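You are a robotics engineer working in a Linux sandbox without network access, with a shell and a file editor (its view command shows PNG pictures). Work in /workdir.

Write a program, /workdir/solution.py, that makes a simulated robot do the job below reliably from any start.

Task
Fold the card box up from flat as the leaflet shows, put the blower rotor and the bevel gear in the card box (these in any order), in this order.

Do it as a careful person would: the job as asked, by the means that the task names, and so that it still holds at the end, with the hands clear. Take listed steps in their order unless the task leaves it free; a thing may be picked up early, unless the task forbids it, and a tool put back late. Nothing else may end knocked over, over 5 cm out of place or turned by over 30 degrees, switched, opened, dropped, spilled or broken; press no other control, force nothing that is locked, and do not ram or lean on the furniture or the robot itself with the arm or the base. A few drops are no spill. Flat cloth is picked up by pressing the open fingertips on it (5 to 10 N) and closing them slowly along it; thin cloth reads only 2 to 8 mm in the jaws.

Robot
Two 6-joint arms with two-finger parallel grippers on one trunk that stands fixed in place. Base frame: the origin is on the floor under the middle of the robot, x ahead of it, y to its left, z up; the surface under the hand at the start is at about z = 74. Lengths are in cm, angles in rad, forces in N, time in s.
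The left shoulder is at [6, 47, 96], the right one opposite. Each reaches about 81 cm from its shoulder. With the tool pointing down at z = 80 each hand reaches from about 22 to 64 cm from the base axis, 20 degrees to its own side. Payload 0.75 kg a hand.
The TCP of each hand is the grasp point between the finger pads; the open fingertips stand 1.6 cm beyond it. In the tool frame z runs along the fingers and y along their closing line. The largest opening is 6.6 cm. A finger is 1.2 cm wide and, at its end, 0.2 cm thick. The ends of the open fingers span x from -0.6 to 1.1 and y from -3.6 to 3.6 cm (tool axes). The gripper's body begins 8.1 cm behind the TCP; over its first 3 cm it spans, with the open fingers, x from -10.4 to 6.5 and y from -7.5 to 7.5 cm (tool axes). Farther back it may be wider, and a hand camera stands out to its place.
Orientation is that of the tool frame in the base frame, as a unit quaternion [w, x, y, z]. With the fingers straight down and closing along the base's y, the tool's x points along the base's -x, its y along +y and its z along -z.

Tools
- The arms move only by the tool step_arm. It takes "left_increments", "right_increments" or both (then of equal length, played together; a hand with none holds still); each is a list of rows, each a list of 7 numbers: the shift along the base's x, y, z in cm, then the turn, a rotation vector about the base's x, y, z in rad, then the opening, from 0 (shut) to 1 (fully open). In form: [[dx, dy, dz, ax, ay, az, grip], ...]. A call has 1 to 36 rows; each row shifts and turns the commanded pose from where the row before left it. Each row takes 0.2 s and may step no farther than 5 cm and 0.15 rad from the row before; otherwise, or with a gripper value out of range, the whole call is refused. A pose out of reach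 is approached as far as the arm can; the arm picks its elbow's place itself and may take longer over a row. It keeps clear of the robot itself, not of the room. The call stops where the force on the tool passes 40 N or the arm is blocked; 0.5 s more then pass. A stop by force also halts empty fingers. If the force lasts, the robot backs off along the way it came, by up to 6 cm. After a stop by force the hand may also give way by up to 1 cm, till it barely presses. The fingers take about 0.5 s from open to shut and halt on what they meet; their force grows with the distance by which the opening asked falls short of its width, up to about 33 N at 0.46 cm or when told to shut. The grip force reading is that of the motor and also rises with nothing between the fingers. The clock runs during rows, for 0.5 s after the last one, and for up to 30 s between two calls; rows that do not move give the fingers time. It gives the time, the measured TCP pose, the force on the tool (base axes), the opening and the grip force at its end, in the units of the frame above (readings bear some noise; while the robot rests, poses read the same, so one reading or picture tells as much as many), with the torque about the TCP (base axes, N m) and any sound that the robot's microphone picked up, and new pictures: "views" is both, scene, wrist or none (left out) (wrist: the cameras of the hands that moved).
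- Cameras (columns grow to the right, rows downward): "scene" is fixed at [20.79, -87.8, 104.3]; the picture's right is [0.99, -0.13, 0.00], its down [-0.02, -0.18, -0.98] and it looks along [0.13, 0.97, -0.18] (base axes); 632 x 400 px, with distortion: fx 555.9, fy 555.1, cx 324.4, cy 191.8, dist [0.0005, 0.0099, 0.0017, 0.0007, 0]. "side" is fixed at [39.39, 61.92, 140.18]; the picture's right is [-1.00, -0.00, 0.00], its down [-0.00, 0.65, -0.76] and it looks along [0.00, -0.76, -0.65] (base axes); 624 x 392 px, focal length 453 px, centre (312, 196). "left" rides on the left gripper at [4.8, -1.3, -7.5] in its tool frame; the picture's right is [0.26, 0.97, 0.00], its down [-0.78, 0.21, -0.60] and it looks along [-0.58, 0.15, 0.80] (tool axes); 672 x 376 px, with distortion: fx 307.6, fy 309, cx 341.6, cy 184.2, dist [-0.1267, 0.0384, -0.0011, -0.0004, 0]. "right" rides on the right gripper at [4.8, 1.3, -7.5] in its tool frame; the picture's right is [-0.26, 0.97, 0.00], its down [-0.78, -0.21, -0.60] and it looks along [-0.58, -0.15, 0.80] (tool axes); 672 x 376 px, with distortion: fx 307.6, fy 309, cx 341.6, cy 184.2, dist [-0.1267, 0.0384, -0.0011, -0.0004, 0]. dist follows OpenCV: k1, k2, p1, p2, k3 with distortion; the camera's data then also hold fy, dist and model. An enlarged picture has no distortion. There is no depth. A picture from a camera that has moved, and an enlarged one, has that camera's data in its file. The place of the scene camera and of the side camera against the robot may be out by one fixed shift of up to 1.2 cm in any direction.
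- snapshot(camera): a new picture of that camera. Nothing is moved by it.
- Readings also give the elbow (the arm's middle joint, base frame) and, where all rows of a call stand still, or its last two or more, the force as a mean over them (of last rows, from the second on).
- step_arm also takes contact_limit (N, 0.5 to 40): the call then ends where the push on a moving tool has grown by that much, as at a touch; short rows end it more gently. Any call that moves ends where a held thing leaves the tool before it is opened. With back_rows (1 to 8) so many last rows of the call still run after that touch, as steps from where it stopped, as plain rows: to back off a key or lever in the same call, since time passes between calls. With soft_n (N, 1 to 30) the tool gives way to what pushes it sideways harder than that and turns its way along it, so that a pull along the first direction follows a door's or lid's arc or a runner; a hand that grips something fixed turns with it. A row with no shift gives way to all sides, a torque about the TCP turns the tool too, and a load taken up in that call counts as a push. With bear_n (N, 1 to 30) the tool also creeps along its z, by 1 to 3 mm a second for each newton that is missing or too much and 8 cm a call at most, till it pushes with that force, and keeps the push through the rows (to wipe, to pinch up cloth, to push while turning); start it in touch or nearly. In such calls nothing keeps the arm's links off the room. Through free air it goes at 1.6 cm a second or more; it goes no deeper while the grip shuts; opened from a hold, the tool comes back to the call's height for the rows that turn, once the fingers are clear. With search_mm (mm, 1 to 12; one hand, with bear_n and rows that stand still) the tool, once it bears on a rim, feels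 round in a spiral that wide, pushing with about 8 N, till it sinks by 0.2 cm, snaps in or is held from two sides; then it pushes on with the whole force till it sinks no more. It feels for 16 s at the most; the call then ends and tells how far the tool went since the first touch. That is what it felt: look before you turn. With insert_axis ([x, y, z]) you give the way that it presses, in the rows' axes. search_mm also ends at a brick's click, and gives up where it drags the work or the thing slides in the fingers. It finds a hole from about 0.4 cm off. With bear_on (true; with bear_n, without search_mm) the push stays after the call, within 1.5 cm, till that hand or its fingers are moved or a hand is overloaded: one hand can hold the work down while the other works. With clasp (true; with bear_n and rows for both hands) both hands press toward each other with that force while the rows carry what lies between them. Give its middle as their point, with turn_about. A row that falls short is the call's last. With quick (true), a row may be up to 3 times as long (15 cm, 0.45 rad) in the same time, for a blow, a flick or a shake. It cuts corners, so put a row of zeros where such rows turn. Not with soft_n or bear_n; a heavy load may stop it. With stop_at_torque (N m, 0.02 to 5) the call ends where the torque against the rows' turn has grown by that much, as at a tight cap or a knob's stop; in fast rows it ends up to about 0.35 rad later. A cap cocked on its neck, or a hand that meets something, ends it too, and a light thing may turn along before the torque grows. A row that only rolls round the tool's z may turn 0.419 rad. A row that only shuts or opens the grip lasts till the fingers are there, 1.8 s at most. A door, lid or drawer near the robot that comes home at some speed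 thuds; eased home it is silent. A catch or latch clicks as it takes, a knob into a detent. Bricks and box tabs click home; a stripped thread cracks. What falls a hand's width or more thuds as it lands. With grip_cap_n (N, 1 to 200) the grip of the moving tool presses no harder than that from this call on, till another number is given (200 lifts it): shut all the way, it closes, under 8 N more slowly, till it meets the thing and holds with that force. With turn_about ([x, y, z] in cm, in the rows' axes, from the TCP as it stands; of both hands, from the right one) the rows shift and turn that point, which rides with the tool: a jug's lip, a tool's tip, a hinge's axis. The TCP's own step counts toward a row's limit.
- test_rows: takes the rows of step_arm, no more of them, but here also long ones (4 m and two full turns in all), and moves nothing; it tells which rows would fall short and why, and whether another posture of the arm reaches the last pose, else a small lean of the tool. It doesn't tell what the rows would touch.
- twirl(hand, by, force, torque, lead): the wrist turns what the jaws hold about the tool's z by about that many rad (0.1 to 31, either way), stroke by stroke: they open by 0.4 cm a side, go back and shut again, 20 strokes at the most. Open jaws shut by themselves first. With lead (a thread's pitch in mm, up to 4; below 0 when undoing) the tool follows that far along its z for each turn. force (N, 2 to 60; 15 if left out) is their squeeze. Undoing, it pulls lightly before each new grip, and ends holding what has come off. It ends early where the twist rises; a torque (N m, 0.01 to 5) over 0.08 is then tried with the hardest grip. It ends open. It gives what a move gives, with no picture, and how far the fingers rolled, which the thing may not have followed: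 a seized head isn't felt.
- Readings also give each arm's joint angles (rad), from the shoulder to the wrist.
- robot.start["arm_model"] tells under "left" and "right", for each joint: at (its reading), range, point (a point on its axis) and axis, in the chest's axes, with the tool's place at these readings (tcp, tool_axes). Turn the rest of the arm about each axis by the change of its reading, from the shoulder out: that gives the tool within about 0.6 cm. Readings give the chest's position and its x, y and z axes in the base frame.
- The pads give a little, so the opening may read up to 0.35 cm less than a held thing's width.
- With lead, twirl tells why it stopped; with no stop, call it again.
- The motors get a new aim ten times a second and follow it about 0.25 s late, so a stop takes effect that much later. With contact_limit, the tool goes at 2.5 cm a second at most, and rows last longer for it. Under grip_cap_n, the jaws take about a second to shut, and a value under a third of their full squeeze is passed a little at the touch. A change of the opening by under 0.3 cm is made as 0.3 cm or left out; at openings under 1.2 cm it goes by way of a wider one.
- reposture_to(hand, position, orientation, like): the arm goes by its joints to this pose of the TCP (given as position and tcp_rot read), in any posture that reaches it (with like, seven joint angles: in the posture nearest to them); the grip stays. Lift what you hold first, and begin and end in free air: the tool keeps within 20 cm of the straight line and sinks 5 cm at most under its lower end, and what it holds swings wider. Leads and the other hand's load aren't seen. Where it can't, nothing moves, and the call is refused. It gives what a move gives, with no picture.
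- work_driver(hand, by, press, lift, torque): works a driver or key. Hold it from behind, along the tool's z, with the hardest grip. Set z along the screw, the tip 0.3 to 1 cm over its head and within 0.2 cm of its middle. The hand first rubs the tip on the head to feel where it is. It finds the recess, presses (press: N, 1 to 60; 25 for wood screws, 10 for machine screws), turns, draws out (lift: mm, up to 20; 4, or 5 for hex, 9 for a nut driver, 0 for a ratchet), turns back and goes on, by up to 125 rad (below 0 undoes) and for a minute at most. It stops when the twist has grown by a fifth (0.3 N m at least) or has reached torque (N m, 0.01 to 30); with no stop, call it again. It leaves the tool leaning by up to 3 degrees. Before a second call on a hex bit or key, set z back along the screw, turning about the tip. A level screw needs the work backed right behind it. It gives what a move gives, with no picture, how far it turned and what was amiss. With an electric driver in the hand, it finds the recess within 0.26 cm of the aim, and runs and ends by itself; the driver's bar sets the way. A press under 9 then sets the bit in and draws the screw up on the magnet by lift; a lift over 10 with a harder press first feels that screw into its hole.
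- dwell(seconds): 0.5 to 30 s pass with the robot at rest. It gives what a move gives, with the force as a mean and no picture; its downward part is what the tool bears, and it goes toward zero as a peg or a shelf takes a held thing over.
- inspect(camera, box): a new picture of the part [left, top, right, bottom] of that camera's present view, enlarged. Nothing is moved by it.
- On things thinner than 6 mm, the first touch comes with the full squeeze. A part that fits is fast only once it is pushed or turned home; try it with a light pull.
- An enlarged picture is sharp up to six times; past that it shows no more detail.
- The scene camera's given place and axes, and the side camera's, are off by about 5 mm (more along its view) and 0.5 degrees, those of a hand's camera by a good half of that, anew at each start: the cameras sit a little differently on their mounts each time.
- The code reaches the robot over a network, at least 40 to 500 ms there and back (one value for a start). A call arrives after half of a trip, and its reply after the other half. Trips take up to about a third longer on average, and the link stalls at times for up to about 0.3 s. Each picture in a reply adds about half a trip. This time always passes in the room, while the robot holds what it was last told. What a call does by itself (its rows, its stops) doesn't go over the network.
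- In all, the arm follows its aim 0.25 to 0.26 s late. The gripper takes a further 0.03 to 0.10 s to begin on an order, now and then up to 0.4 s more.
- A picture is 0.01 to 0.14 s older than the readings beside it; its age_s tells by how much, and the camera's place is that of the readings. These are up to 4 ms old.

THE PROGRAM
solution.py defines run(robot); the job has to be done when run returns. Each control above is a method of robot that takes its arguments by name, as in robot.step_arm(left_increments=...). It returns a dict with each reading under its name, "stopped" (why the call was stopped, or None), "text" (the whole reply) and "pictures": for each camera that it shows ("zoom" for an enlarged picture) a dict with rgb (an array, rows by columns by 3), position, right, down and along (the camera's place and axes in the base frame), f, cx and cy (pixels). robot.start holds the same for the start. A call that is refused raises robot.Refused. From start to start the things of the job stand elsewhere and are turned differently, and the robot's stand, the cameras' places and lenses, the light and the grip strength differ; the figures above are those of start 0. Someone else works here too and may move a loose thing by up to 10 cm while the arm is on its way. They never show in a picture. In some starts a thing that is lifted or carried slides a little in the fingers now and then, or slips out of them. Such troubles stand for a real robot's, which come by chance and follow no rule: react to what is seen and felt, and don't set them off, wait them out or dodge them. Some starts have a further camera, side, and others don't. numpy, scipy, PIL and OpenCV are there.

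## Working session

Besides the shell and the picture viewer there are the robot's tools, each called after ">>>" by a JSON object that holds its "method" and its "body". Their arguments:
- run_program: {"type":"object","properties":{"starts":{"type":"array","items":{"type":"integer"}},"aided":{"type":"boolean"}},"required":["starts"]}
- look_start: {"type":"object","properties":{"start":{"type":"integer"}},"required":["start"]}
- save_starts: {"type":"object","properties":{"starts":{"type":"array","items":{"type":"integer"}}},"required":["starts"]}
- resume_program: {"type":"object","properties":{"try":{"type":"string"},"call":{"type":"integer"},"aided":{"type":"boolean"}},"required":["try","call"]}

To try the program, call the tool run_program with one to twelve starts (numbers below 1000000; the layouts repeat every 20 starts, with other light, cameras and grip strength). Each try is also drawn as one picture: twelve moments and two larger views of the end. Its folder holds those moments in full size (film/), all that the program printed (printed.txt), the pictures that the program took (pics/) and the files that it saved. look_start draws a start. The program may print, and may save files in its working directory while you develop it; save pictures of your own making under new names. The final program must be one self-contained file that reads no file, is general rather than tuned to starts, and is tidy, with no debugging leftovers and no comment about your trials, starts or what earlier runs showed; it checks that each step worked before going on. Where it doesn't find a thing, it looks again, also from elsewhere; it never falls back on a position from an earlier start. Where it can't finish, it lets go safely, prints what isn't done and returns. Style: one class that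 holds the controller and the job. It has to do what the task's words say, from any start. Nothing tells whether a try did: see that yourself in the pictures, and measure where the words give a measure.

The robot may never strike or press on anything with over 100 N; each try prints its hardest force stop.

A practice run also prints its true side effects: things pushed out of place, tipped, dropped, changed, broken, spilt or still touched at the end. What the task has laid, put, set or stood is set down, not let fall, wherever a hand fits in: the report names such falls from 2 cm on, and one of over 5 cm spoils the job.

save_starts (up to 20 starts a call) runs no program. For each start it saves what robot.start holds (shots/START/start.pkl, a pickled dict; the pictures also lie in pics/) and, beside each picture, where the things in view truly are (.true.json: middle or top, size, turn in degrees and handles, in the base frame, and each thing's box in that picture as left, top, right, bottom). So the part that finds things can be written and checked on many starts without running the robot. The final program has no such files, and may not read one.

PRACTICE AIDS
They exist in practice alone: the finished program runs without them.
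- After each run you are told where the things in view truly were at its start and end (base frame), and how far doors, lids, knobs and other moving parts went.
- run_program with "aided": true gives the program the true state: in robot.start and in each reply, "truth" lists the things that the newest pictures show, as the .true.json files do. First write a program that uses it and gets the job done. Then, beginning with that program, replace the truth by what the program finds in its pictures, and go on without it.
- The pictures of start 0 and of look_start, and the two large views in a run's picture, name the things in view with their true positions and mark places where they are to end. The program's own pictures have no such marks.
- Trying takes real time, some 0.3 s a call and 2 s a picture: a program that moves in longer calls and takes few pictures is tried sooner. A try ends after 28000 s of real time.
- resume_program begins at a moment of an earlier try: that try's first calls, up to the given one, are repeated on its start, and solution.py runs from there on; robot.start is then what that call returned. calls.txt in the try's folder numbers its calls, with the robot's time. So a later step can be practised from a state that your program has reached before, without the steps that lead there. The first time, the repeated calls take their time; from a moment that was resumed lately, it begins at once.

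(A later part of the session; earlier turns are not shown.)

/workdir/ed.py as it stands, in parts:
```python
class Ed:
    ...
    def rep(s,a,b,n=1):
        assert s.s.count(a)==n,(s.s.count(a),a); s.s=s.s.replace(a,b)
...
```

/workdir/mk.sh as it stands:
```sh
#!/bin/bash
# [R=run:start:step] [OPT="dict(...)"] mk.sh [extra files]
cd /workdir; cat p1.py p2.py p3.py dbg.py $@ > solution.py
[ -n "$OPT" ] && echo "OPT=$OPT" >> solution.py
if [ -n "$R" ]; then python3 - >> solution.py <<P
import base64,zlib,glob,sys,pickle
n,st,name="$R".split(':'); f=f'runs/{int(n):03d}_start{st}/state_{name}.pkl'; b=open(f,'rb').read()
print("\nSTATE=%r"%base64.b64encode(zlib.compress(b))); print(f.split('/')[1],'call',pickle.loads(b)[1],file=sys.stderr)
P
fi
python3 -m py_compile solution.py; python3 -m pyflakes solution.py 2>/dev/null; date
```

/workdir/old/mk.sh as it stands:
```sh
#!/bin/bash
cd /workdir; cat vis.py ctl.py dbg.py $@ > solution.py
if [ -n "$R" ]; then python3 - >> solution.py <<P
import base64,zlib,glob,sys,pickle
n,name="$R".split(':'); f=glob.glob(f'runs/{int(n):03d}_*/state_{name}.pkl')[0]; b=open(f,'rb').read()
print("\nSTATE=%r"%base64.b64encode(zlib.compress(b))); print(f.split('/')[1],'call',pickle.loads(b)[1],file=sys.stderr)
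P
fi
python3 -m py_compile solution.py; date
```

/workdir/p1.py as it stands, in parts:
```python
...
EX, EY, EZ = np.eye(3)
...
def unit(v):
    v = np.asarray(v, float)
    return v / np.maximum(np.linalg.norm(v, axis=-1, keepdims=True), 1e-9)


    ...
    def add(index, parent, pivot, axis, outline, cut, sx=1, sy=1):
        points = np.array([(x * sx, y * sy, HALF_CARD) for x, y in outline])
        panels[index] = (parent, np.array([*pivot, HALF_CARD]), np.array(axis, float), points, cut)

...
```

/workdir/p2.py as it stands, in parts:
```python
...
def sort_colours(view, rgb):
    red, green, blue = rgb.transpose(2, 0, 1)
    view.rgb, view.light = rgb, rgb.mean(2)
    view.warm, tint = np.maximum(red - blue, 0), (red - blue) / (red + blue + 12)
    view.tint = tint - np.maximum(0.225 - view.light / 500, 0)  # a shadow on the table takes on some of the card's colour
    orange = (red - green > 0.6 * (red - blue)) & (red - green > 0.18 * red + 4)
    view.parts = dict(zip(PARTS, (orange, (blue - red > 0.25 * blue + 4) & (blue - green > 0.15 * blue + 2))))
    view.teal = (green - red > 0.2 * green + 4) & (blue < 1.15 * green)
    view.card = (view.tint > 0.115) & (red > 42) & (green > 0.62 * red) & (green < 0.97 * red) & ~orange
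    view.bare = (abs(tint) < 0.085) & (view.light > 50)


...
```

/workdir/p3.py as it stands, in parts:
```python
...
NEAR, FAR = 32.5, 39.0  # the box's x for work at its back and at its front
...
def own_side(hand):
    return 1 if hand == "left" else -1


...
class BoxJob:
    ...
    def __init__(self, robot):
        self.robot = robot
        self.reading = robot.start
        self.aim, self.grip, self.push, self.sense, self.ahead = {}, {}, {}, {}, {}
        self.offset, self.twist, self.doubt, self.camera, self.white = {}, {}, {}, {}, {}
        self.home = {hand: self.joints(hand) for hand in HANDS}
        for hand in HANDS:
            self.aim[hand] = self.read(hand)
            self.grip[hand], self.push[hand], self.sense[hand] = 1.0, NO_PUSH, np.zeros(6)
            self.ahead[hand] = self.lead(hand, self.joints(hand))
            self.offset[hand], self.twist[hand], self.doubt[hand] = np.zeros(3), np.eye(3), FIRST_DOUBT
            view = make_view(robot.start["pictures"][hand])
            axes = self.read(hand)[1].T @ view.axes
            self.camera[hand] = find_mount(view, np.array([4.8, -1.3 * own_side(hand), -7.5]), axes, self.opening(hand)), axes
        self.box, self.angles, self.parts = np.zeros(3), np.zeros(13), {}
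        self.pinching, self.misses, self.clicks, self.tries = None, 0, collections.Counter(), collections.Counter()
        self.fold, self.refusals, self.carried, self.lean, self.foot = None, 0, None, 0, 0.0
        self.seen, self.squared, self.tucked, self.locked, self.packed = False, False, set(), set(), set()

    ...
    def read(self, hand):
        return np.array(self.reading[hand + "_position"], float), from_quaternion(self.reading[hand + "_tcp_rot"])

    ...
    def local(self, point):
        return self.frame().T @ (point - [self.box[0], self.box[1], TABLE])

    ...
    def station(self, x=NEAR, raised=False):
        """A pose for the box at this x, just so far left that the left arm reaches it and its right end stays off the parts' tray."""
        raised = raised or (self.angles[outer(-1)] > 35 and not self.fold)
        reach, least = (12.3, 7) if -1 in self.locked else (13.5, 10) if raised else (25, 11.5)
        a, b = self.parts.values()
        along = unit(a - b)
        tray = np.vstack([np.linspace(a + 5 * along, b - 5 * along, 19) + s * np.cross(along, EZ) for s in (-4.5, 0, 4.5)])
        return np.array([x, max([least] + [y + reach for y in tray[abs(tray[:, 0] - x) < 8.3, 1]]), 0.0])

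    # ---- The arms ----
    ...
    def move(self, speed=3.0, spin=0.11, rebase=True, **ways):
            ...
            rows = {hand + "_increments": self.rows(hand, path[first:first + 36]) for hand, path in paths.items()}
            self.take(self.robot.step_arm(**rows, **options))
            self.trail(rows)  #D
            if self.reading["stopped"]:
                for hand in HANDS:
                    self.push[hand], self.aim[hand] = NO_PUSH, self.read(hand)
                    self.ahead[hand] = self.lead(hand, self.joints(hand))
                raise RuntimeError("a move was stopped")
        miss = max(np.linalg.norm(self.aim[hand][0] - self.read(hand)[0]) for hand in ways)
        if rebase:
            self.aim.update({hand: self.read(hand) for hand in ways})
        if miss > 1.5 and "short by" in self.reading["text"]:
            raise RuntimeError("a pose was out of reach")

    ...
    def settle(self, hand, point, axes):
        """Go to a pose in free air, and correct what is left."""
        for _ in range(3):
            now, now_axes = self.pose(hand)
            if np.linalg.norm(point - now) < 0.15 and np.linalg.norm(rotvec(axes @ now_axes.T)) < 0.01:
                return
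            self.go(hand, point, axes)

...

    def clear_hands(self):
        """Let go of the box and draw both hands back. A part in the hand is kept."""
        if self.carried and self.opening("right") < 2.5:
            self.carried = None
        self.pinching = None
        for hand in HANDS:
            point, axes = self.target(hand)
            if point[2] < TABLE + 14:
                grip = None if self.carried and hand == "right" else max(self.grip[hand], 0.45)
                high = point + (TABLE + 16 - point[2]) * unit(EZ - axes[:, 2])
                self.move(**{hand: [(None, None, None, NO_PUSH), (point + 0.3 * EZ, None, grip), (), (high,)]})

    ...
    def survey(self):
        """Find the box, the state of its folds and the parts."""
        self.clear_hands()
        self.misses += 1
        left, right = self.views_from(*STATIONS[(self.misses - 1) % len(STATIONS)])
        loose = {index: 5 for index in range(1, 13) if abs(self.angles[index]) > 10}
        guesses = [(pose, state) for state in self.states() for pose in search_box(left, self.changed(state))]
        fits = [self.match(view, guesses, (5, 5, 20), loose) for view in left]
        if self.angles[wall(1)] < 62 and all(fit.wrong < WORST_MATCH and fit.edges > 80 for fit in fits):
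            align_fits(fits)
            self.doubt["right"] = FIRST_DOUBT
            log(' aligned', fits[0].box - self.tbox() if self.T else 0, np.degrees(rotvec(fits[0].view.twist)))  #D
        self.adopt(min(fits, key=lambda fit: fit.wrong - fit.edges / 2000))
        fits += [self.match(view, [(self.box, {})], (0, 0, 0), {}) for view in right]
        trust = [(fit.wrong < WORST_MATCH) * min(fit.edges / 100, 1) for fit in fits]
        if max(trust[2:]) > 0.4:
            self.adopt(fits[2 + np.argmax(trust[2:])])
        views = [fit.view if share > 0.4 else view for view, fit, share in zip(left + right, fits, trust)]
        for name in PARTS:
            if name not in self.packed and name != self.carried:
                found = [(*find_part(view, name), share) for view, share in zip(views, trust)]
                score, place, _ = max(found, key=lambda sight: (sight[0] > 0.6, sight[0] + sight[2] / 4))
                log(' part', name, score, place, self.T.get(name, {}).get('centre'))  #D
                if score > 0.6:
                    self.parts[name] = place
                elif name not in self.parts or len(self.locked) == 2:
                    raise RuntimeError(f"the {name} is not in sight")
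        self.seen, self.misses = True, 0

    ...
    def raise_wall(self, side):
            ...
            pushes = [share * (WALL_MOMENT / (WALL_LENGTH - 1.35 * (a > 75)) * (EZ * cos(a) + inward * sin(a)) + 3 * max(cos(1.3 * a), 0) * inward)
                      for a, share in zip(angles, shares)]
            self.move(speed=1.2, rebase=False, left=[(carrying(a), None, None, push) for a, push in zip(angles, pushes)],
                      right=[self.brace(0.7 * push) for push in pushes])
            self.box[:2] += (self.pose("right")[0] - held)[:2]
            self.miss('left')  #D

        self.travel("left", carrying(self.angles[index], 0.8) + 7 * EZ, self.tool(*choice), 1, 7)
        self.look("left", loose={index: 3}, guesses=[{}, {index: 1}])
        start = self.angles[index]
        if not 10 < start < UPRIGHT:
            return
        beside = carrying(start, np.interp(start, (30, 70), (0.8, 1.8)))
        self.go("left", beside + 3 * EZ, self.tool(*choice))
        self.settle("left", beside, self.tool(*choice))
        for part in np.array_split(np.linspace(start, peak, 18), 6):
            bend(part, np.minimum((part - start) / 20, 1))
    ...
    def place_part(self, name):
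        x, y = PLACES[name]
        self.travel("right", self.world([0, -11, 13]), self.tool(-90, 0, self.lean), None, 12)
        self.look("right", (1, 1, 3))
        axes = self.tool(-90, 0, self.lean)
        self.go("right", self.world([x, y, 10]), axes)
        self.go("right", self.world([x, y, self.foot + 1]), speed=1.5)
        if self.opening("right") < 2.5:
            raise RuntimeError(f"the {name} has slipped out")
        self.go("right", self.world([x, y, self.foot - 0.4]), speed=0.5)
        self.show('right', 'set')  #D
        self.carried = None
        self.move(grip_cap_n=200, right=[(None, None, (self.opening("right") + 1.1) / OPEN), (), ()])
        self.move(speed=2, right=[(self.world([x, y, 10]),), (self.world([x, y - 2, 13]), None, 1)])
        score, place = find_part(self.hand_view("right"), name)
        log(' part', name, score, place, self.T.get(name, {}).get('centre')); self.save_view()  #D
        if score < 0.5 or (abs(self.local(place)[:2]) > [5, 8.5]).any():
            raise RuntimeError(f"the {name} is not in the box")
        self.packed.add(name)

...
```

```bash
cd /workdir; cat ed.py; python3 - <<'E'
from ed import Ed
with Ed('p2.py') as e:
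    e.rep("orange = (red - green > 0.6 * (red - blue)) & (red - green > 0.18 * red + 4)","orange = (red - green > 0.6 * (red - blue)) & (red - green > 0.18 * red + 4) & (red > 30)")
with Ed('p3.py') as e:
    e.rep("""        reach, least = (12.3, 7) if -1 in self.locked else (13.5, 10) if raised else (25, 11.5)
        a, b = self.parts.values()
        along = unit(a - b)
        tray = np.vstack([np.linspace(a + 5 * along, b - 5 * along, 19) + s * np.cross(along, EZ) for s in (-4.5, 0, 4.5)])
        return np.array([x, max([least] + [y + reach for y in tray[abs(tray[:, 0] - x) < 8.3, 1]]), 0.0])
""","""        reach, least = (12.3, 7) if -1 in self.locked else (13.5, 10) if raised else (25, np.interp(x, (NEAR, FAR), (17, 12)))
        return np.array([x, max([least] + [y + reach for y in self.tray[abs(self.tray[:, 0] - x) < 8.3, 1]]), 0.0])

    def inside(self, place):
        return len(self.locked) == 2 and (abs(self.local(place)[:2]) < [5.5, 9]).all()
""")
    e.rep("""                if score > 0.6:
                    self.parts[name] = place
                elif name not in self.parts or len(self.locked) == 2:
                    raise RuntimeError(f"the {name} is not in sight")
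""","""                if score > 0.6 and self.inside(place):
                    self.packed.add(name)
                elif score > 0.6:
                    self.parts[name] = place
                elif name not in self.parts or len(self.locked) == 2:
                    raise RuntimeError(f"the {name} is not in sight")
        if self.tray is None:
            a, b = self.parts.values()
            middle, along = (a + b) / 2, unit(a - b)
            self.tray = np.array([middle + t * along + s * np.cross(along, EZ) for t in range(-9, 10) for s in (-4.5, 0, 4.5)])
""")
    e.rep("if score < 0.5 or (abs(self.local(place)[:2]) > [5, 8.5]).any():","if score < 0.6 or not self.inside(place):")
    e.rep("self.box, self.angles, self.parts = np.zeros(3), np.zeros(13), {}","self.box, self.angles, self.parts, self.tray = np.zeros(3), np.zeros(13), {}, None")
    e.rep('guesses=[{}, {index: 1}])','guesses=[{}, {index: 1}][:self.tries["raise_wall", side]])')
E
grep -n -B12 -A6 'FAILED' runs/087_start37/log.txt | cut -c1-260 | head -70
```

```text
class Ed:
    def __init__(s,f): s.f=f; s.s=open(f).read()
    def __enter__(s): return s
    def __exit__(s,e,*a):
        if not e: open(s.f,'w').write(s.s)
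    def rep(s,a,b,n=1):
        assert s.s.count(a)==n,(s.s.count(a),a); s.s=s.s.replace(a,b)
    def span(s,a,b,new):
        i=s.s.index(a); j=s.s.index(b,i); s.s=s.s[:i]+new+s.s[j:]
17- aligned [-0.04  0.56  1.17] [-2.31 -1.03 -2.6 ]
18- look9 r 23+4/143 box [-0.   0.6  1.2] dz -0.50 w [ 2.3  0.3 -3.4] 
19- look10 r 66+-6/60 box [-0.   0.6  1.2] dz 0.04 w [ 2.9 -1.6 -3.5] 
20- part blower rotor 0.94 [ 35.78 -31.77  74.  ] [34.5, -32.3, 75.7]
21- part bevel gear 0.88 [ 29.7  -25.76  74.  ] [28.9, -26.6, 75.6]
22-STEP 4 open_wall 1 call 25 t43 |  box[35.  10.8  0. ] t0
23- hover right (0.5, -13.5) 28
24- look11 r 14+65/101 box [-1.   0.2  2.4] dz 0.10 w [ 2.6  1.3 -3.7] 
25- hold [  0.    0.  -30.1] t64 r [  0.6 -13.7   0.4] F [ 4.  8. 26.] op 6.6/0 |  box[35.  10.8  0. ] t0
26- axes left (103, 7, 8)
27- look12 l 12+67/123 box [-0.   0.1  1.9] dz -0.14 w [-1.2 -2.3 -2.1] 
28-  # ['left hand out of reach, approached as far as the arm can: row 1 (row 1: joint 2 at its end (1 is at the shoulder); short by 1.0 cm and 0.017 rad)']
29:FAILED RuntimeError('a pose was out of reach') ['open_wall:929', 'settle:673', 'go:654', 'move:651']  box[35.  10.7  0. ] t0
30- pic 13
31-STEP 5 survey  call 41 t70 |  box[35.  10.7  0. ] t0
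32-  # ['left hand out of reach, approached as far as the arm can: row 6 (row 6: joint 2 at its end (1 is at the shoulder); short by 1.1 cm and 0.0 rad)']
33:FAILED RuntimeError('a pose was out of reach') ['survey:770', 'clear_hands:756', 'move:651']  box[35.  10.7  0. ] t0
34- pic 14
35-STEP 6 survey  call 43 t72 |  box[35.  10.7  0. ] t0
36-  # ['left hand out of reach, approached as far as the arm can: row 1 (row 1: the arm is stretched; short by 0.9 cm and 0.017 rad)']
37:FAILED RuntimeError('a pose was out of reach') ['survey:770', 'clear_hands:756', 'move:651']  box[35.  10.7  0. ] t0
38- pic 15
39-STEP 7 survey  call 45 t73 |  box[35.  10.7  0. ] t0
40-  # ['left hand out of reach, approached as far as the arm can: row 4 (row 4: joint 2 at its end (1 is at the shoulder); short by 2.9 cm and 0.0 rad)']
41:FAILED RuntimeError('a pose was out of reach') ['survey:770', 'clear_hands:756', 'move:651']  box[35.  10.7  0. ] t0
42- pic 16
43-STEP 8 survey  call 47 t74 |  box[35.  10.7  0. ] t0
44-  # ['left hand out of reach, approached as far as the arm can: row 1 (row 1: the arm is stretched; short by 0.6 cm and 0.017 rad)']
45:FAILED RuntimeError('a pose was out of reach') ['survey:770', 'clear_hands:756', 'move:651']  box[35.  10.7  0. ] t0
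46- pic 17
47-STEP 9 survey  call 49 t76 |  box[35.  10.7  0. ] t0
48-  # ['left hand out of reach, approached as far as the arm can: row 2 (row 2: joint 2 at its end (1 is at the shoulder); short by 1.5 cm and 0.017 rad)']
49:FAILED RuntimeError('a pose was out of reach') ['survey:770', 'clear_hands:756', 'move:651']  box[35.  10.7  0. ] t0
50- pic 18
51-STEP 10 survey  call 51 t77 |  box[35.  10.7  0. ] t0
52-  # ['left hand out of reach, approached as far as the arm can: row 1 (row 1: joint 2 at its end (1 is at the shoulder); short by 0.8 cm and 0.017 rad)']
53:FAILED RuntimeError('a pose was out of reach') ['survey:770', 'clear_hands:756', 'move:651']  box[35.  10.7  0. ] t0
54- pic 19
55-STEP 11 survey  call 53 t78 |  box[35.  10.7  0. ] t0
56-  # ['left hand out of reach, approached as far as the arm can: row 1 (row 1: joint 2 at its end (1 is at the shoulder); short by 0.5 cm and 0.0 rad)']
57:FAILED RuntimeError('a pose was out of reach') ['survey:770', 'clear_hands:756', 'move:651']  box[35.  10.7  0. ] t0
58- pic 20
59-stop
```

```bash
cd /workdir; python3 - <<'E'
from ed import Ed
with Ed('p3.py') as e:
    e.rep("""        miss = max(np.linalg.norm(self.aim[hand][0] - self.read(hand)[0]) for hand in ways)
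        if rebase:
            self.aim.update({hand: self.read(hand) for hand in ways})
        if miss > 1.5 and "short by" in self.reading["text"]:
""","""        short = "short by" in self.reading["text"] and max(np.linalg.norm(self.aim[hand][0] - self.read(hand)[0]) for hand in ways) > 1.5
        if rebase or short:
            self.aim.update({hand: self.read(hand) for hand in ways})
        if short:
""")
    e.rep('''    def clear_hands(self):
        """Let go of the box and draw both hands back. A part in the hand is kept."""''','''    def clear_hands(self, slant):
        """Let go of the box and draw both hands back, slanting to their own sides. A part in the hand is kept."""''')
    e.rep("unit(EZ - axes[:, 2])","unit(EZ - axes[:, 2] + slant * own_side(hand) * EY)")
    e.rep("""        self.clear_hands()
        self.misses += 1
""","""        self.misses += 1
        self.clear_hands(min(self.misses - 1, 2))
""")
    e.rep("""        for _ in range(3):
            try:
                if self.carried and""","""        for attempt in range(3):
            try:
                if self.carried and""")
    e.rep("""                self.clear_hands()
""","""                self.clear_hands(attempt)
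""")
E
cat t24.py; cat steps.sh; cat sum.sh
```

```text
from t12 import *
x,T=load(18)
def tr(f):
    try: return f()
    except RuntimeError: return None
for cy in (6,8,10,12,14,17):
  for hd in (-6,0,6):
    out=[]
    for side,bx in ((1,32.5),(1,34.5),(-1,37.5),(-1,40.5)):
        x.box=np.array([bx,cy,hd])
        a=tr(lambda:x.wall_tool(side, [[10.2 * side, -9.3, 1], [6 * side, -9.3, 4], [11 * side, -9.3, 7]], 90 + 13 * side, 7, 8))
        b=tr(lambda:x.wall_tool(side, [[10.5 * side, -2.5, 1], [3 * side, -2.5, 6], [-1.5 * side, -2.5, 2]], 90, 12.5 + 1.5 * side, 12))
        out.append((a and (a[0],a[2]),b and (b[0],b[2])))
    ears=[]
    for side,end,bx in ((-1,1,39),(1,1,40.5),(-1,-1,38),(1,-1,31.5)):
        x.box=np.array([bx,cy,hd]); index=ear(side,end)
        arc=lambda a:x.on_panel(index,[8.2*side,(10.5+4.35)*end,0],{index:a,wall(side):85})
        swings = [(lean, (lean - 12) * (side < 0)) for lean in range(12, 41, 4)]
        c=tr(lambda:x.first_reachable(hand_at(end), [arc(90), arc(136) + [0.6, -end, 0]],[((90 - swing) * end, -12 * side, lean * end, swing * end) for lean, swing in swings]))
        ears.append(c and c[2])
    x.box=np.array([40.5,cy,hd]); spot=np.array([6.85,3.5,3.2])
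    p=tr(lambda:x.first_reachable('left', [spot, spot + 9 * EZ], [(90 , 1, lean) for lean in range(18, 35, 4)]))
    print(cy,hd,out,ears,p and p[2])
#!/bin/bash
# steps.sh run : step list and troubles of each start
cd /workdir
for d in runs/$(printf %03d $1)_start${2:-*}; do echo "== $d"; grep ^STEP $d/log.txt | awk '{printf "%s%s ",$3,($4=="call"?"":$4 ($5=="call"?"":$5))}' | sed 's/open_wall/ow/g; s/raise_wall/rw/g; s/fold_ear/ear/g; s/crease_flap/cf/g; s/roll_flap/rf/g; s/square_walls/sq/g; s/straighten/st/g; s/slide_blank/slide/g; s/pick_part/pick/g; s/place_part/place/g; s/blower//g; s/bevel//g'; echo; grep -E "FAILED|^stop|Error|  #" $d/log.txt | grep -v "heard: a click\|^  # \['heard" | cut -c1-${W:-230}; done
#!/bin/bash
# sum.sh run [pattern]: short account of each start of a run
cd /workdir; date
for d in runs/$(printf %03d $1)_start*; do echo "== $d"; grep -E "${2:-^STEP|FAILED|^END|Error|^stop|  #|Traceback}" $d/log.txt | cut -c1-${W:-170}; done
```

```bash
cd /workdir; OPT="dict(maxfail=8,maxrep=5,tmax=1500)" ./mk.sh
```

```text
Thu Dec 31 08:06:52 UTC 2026
```

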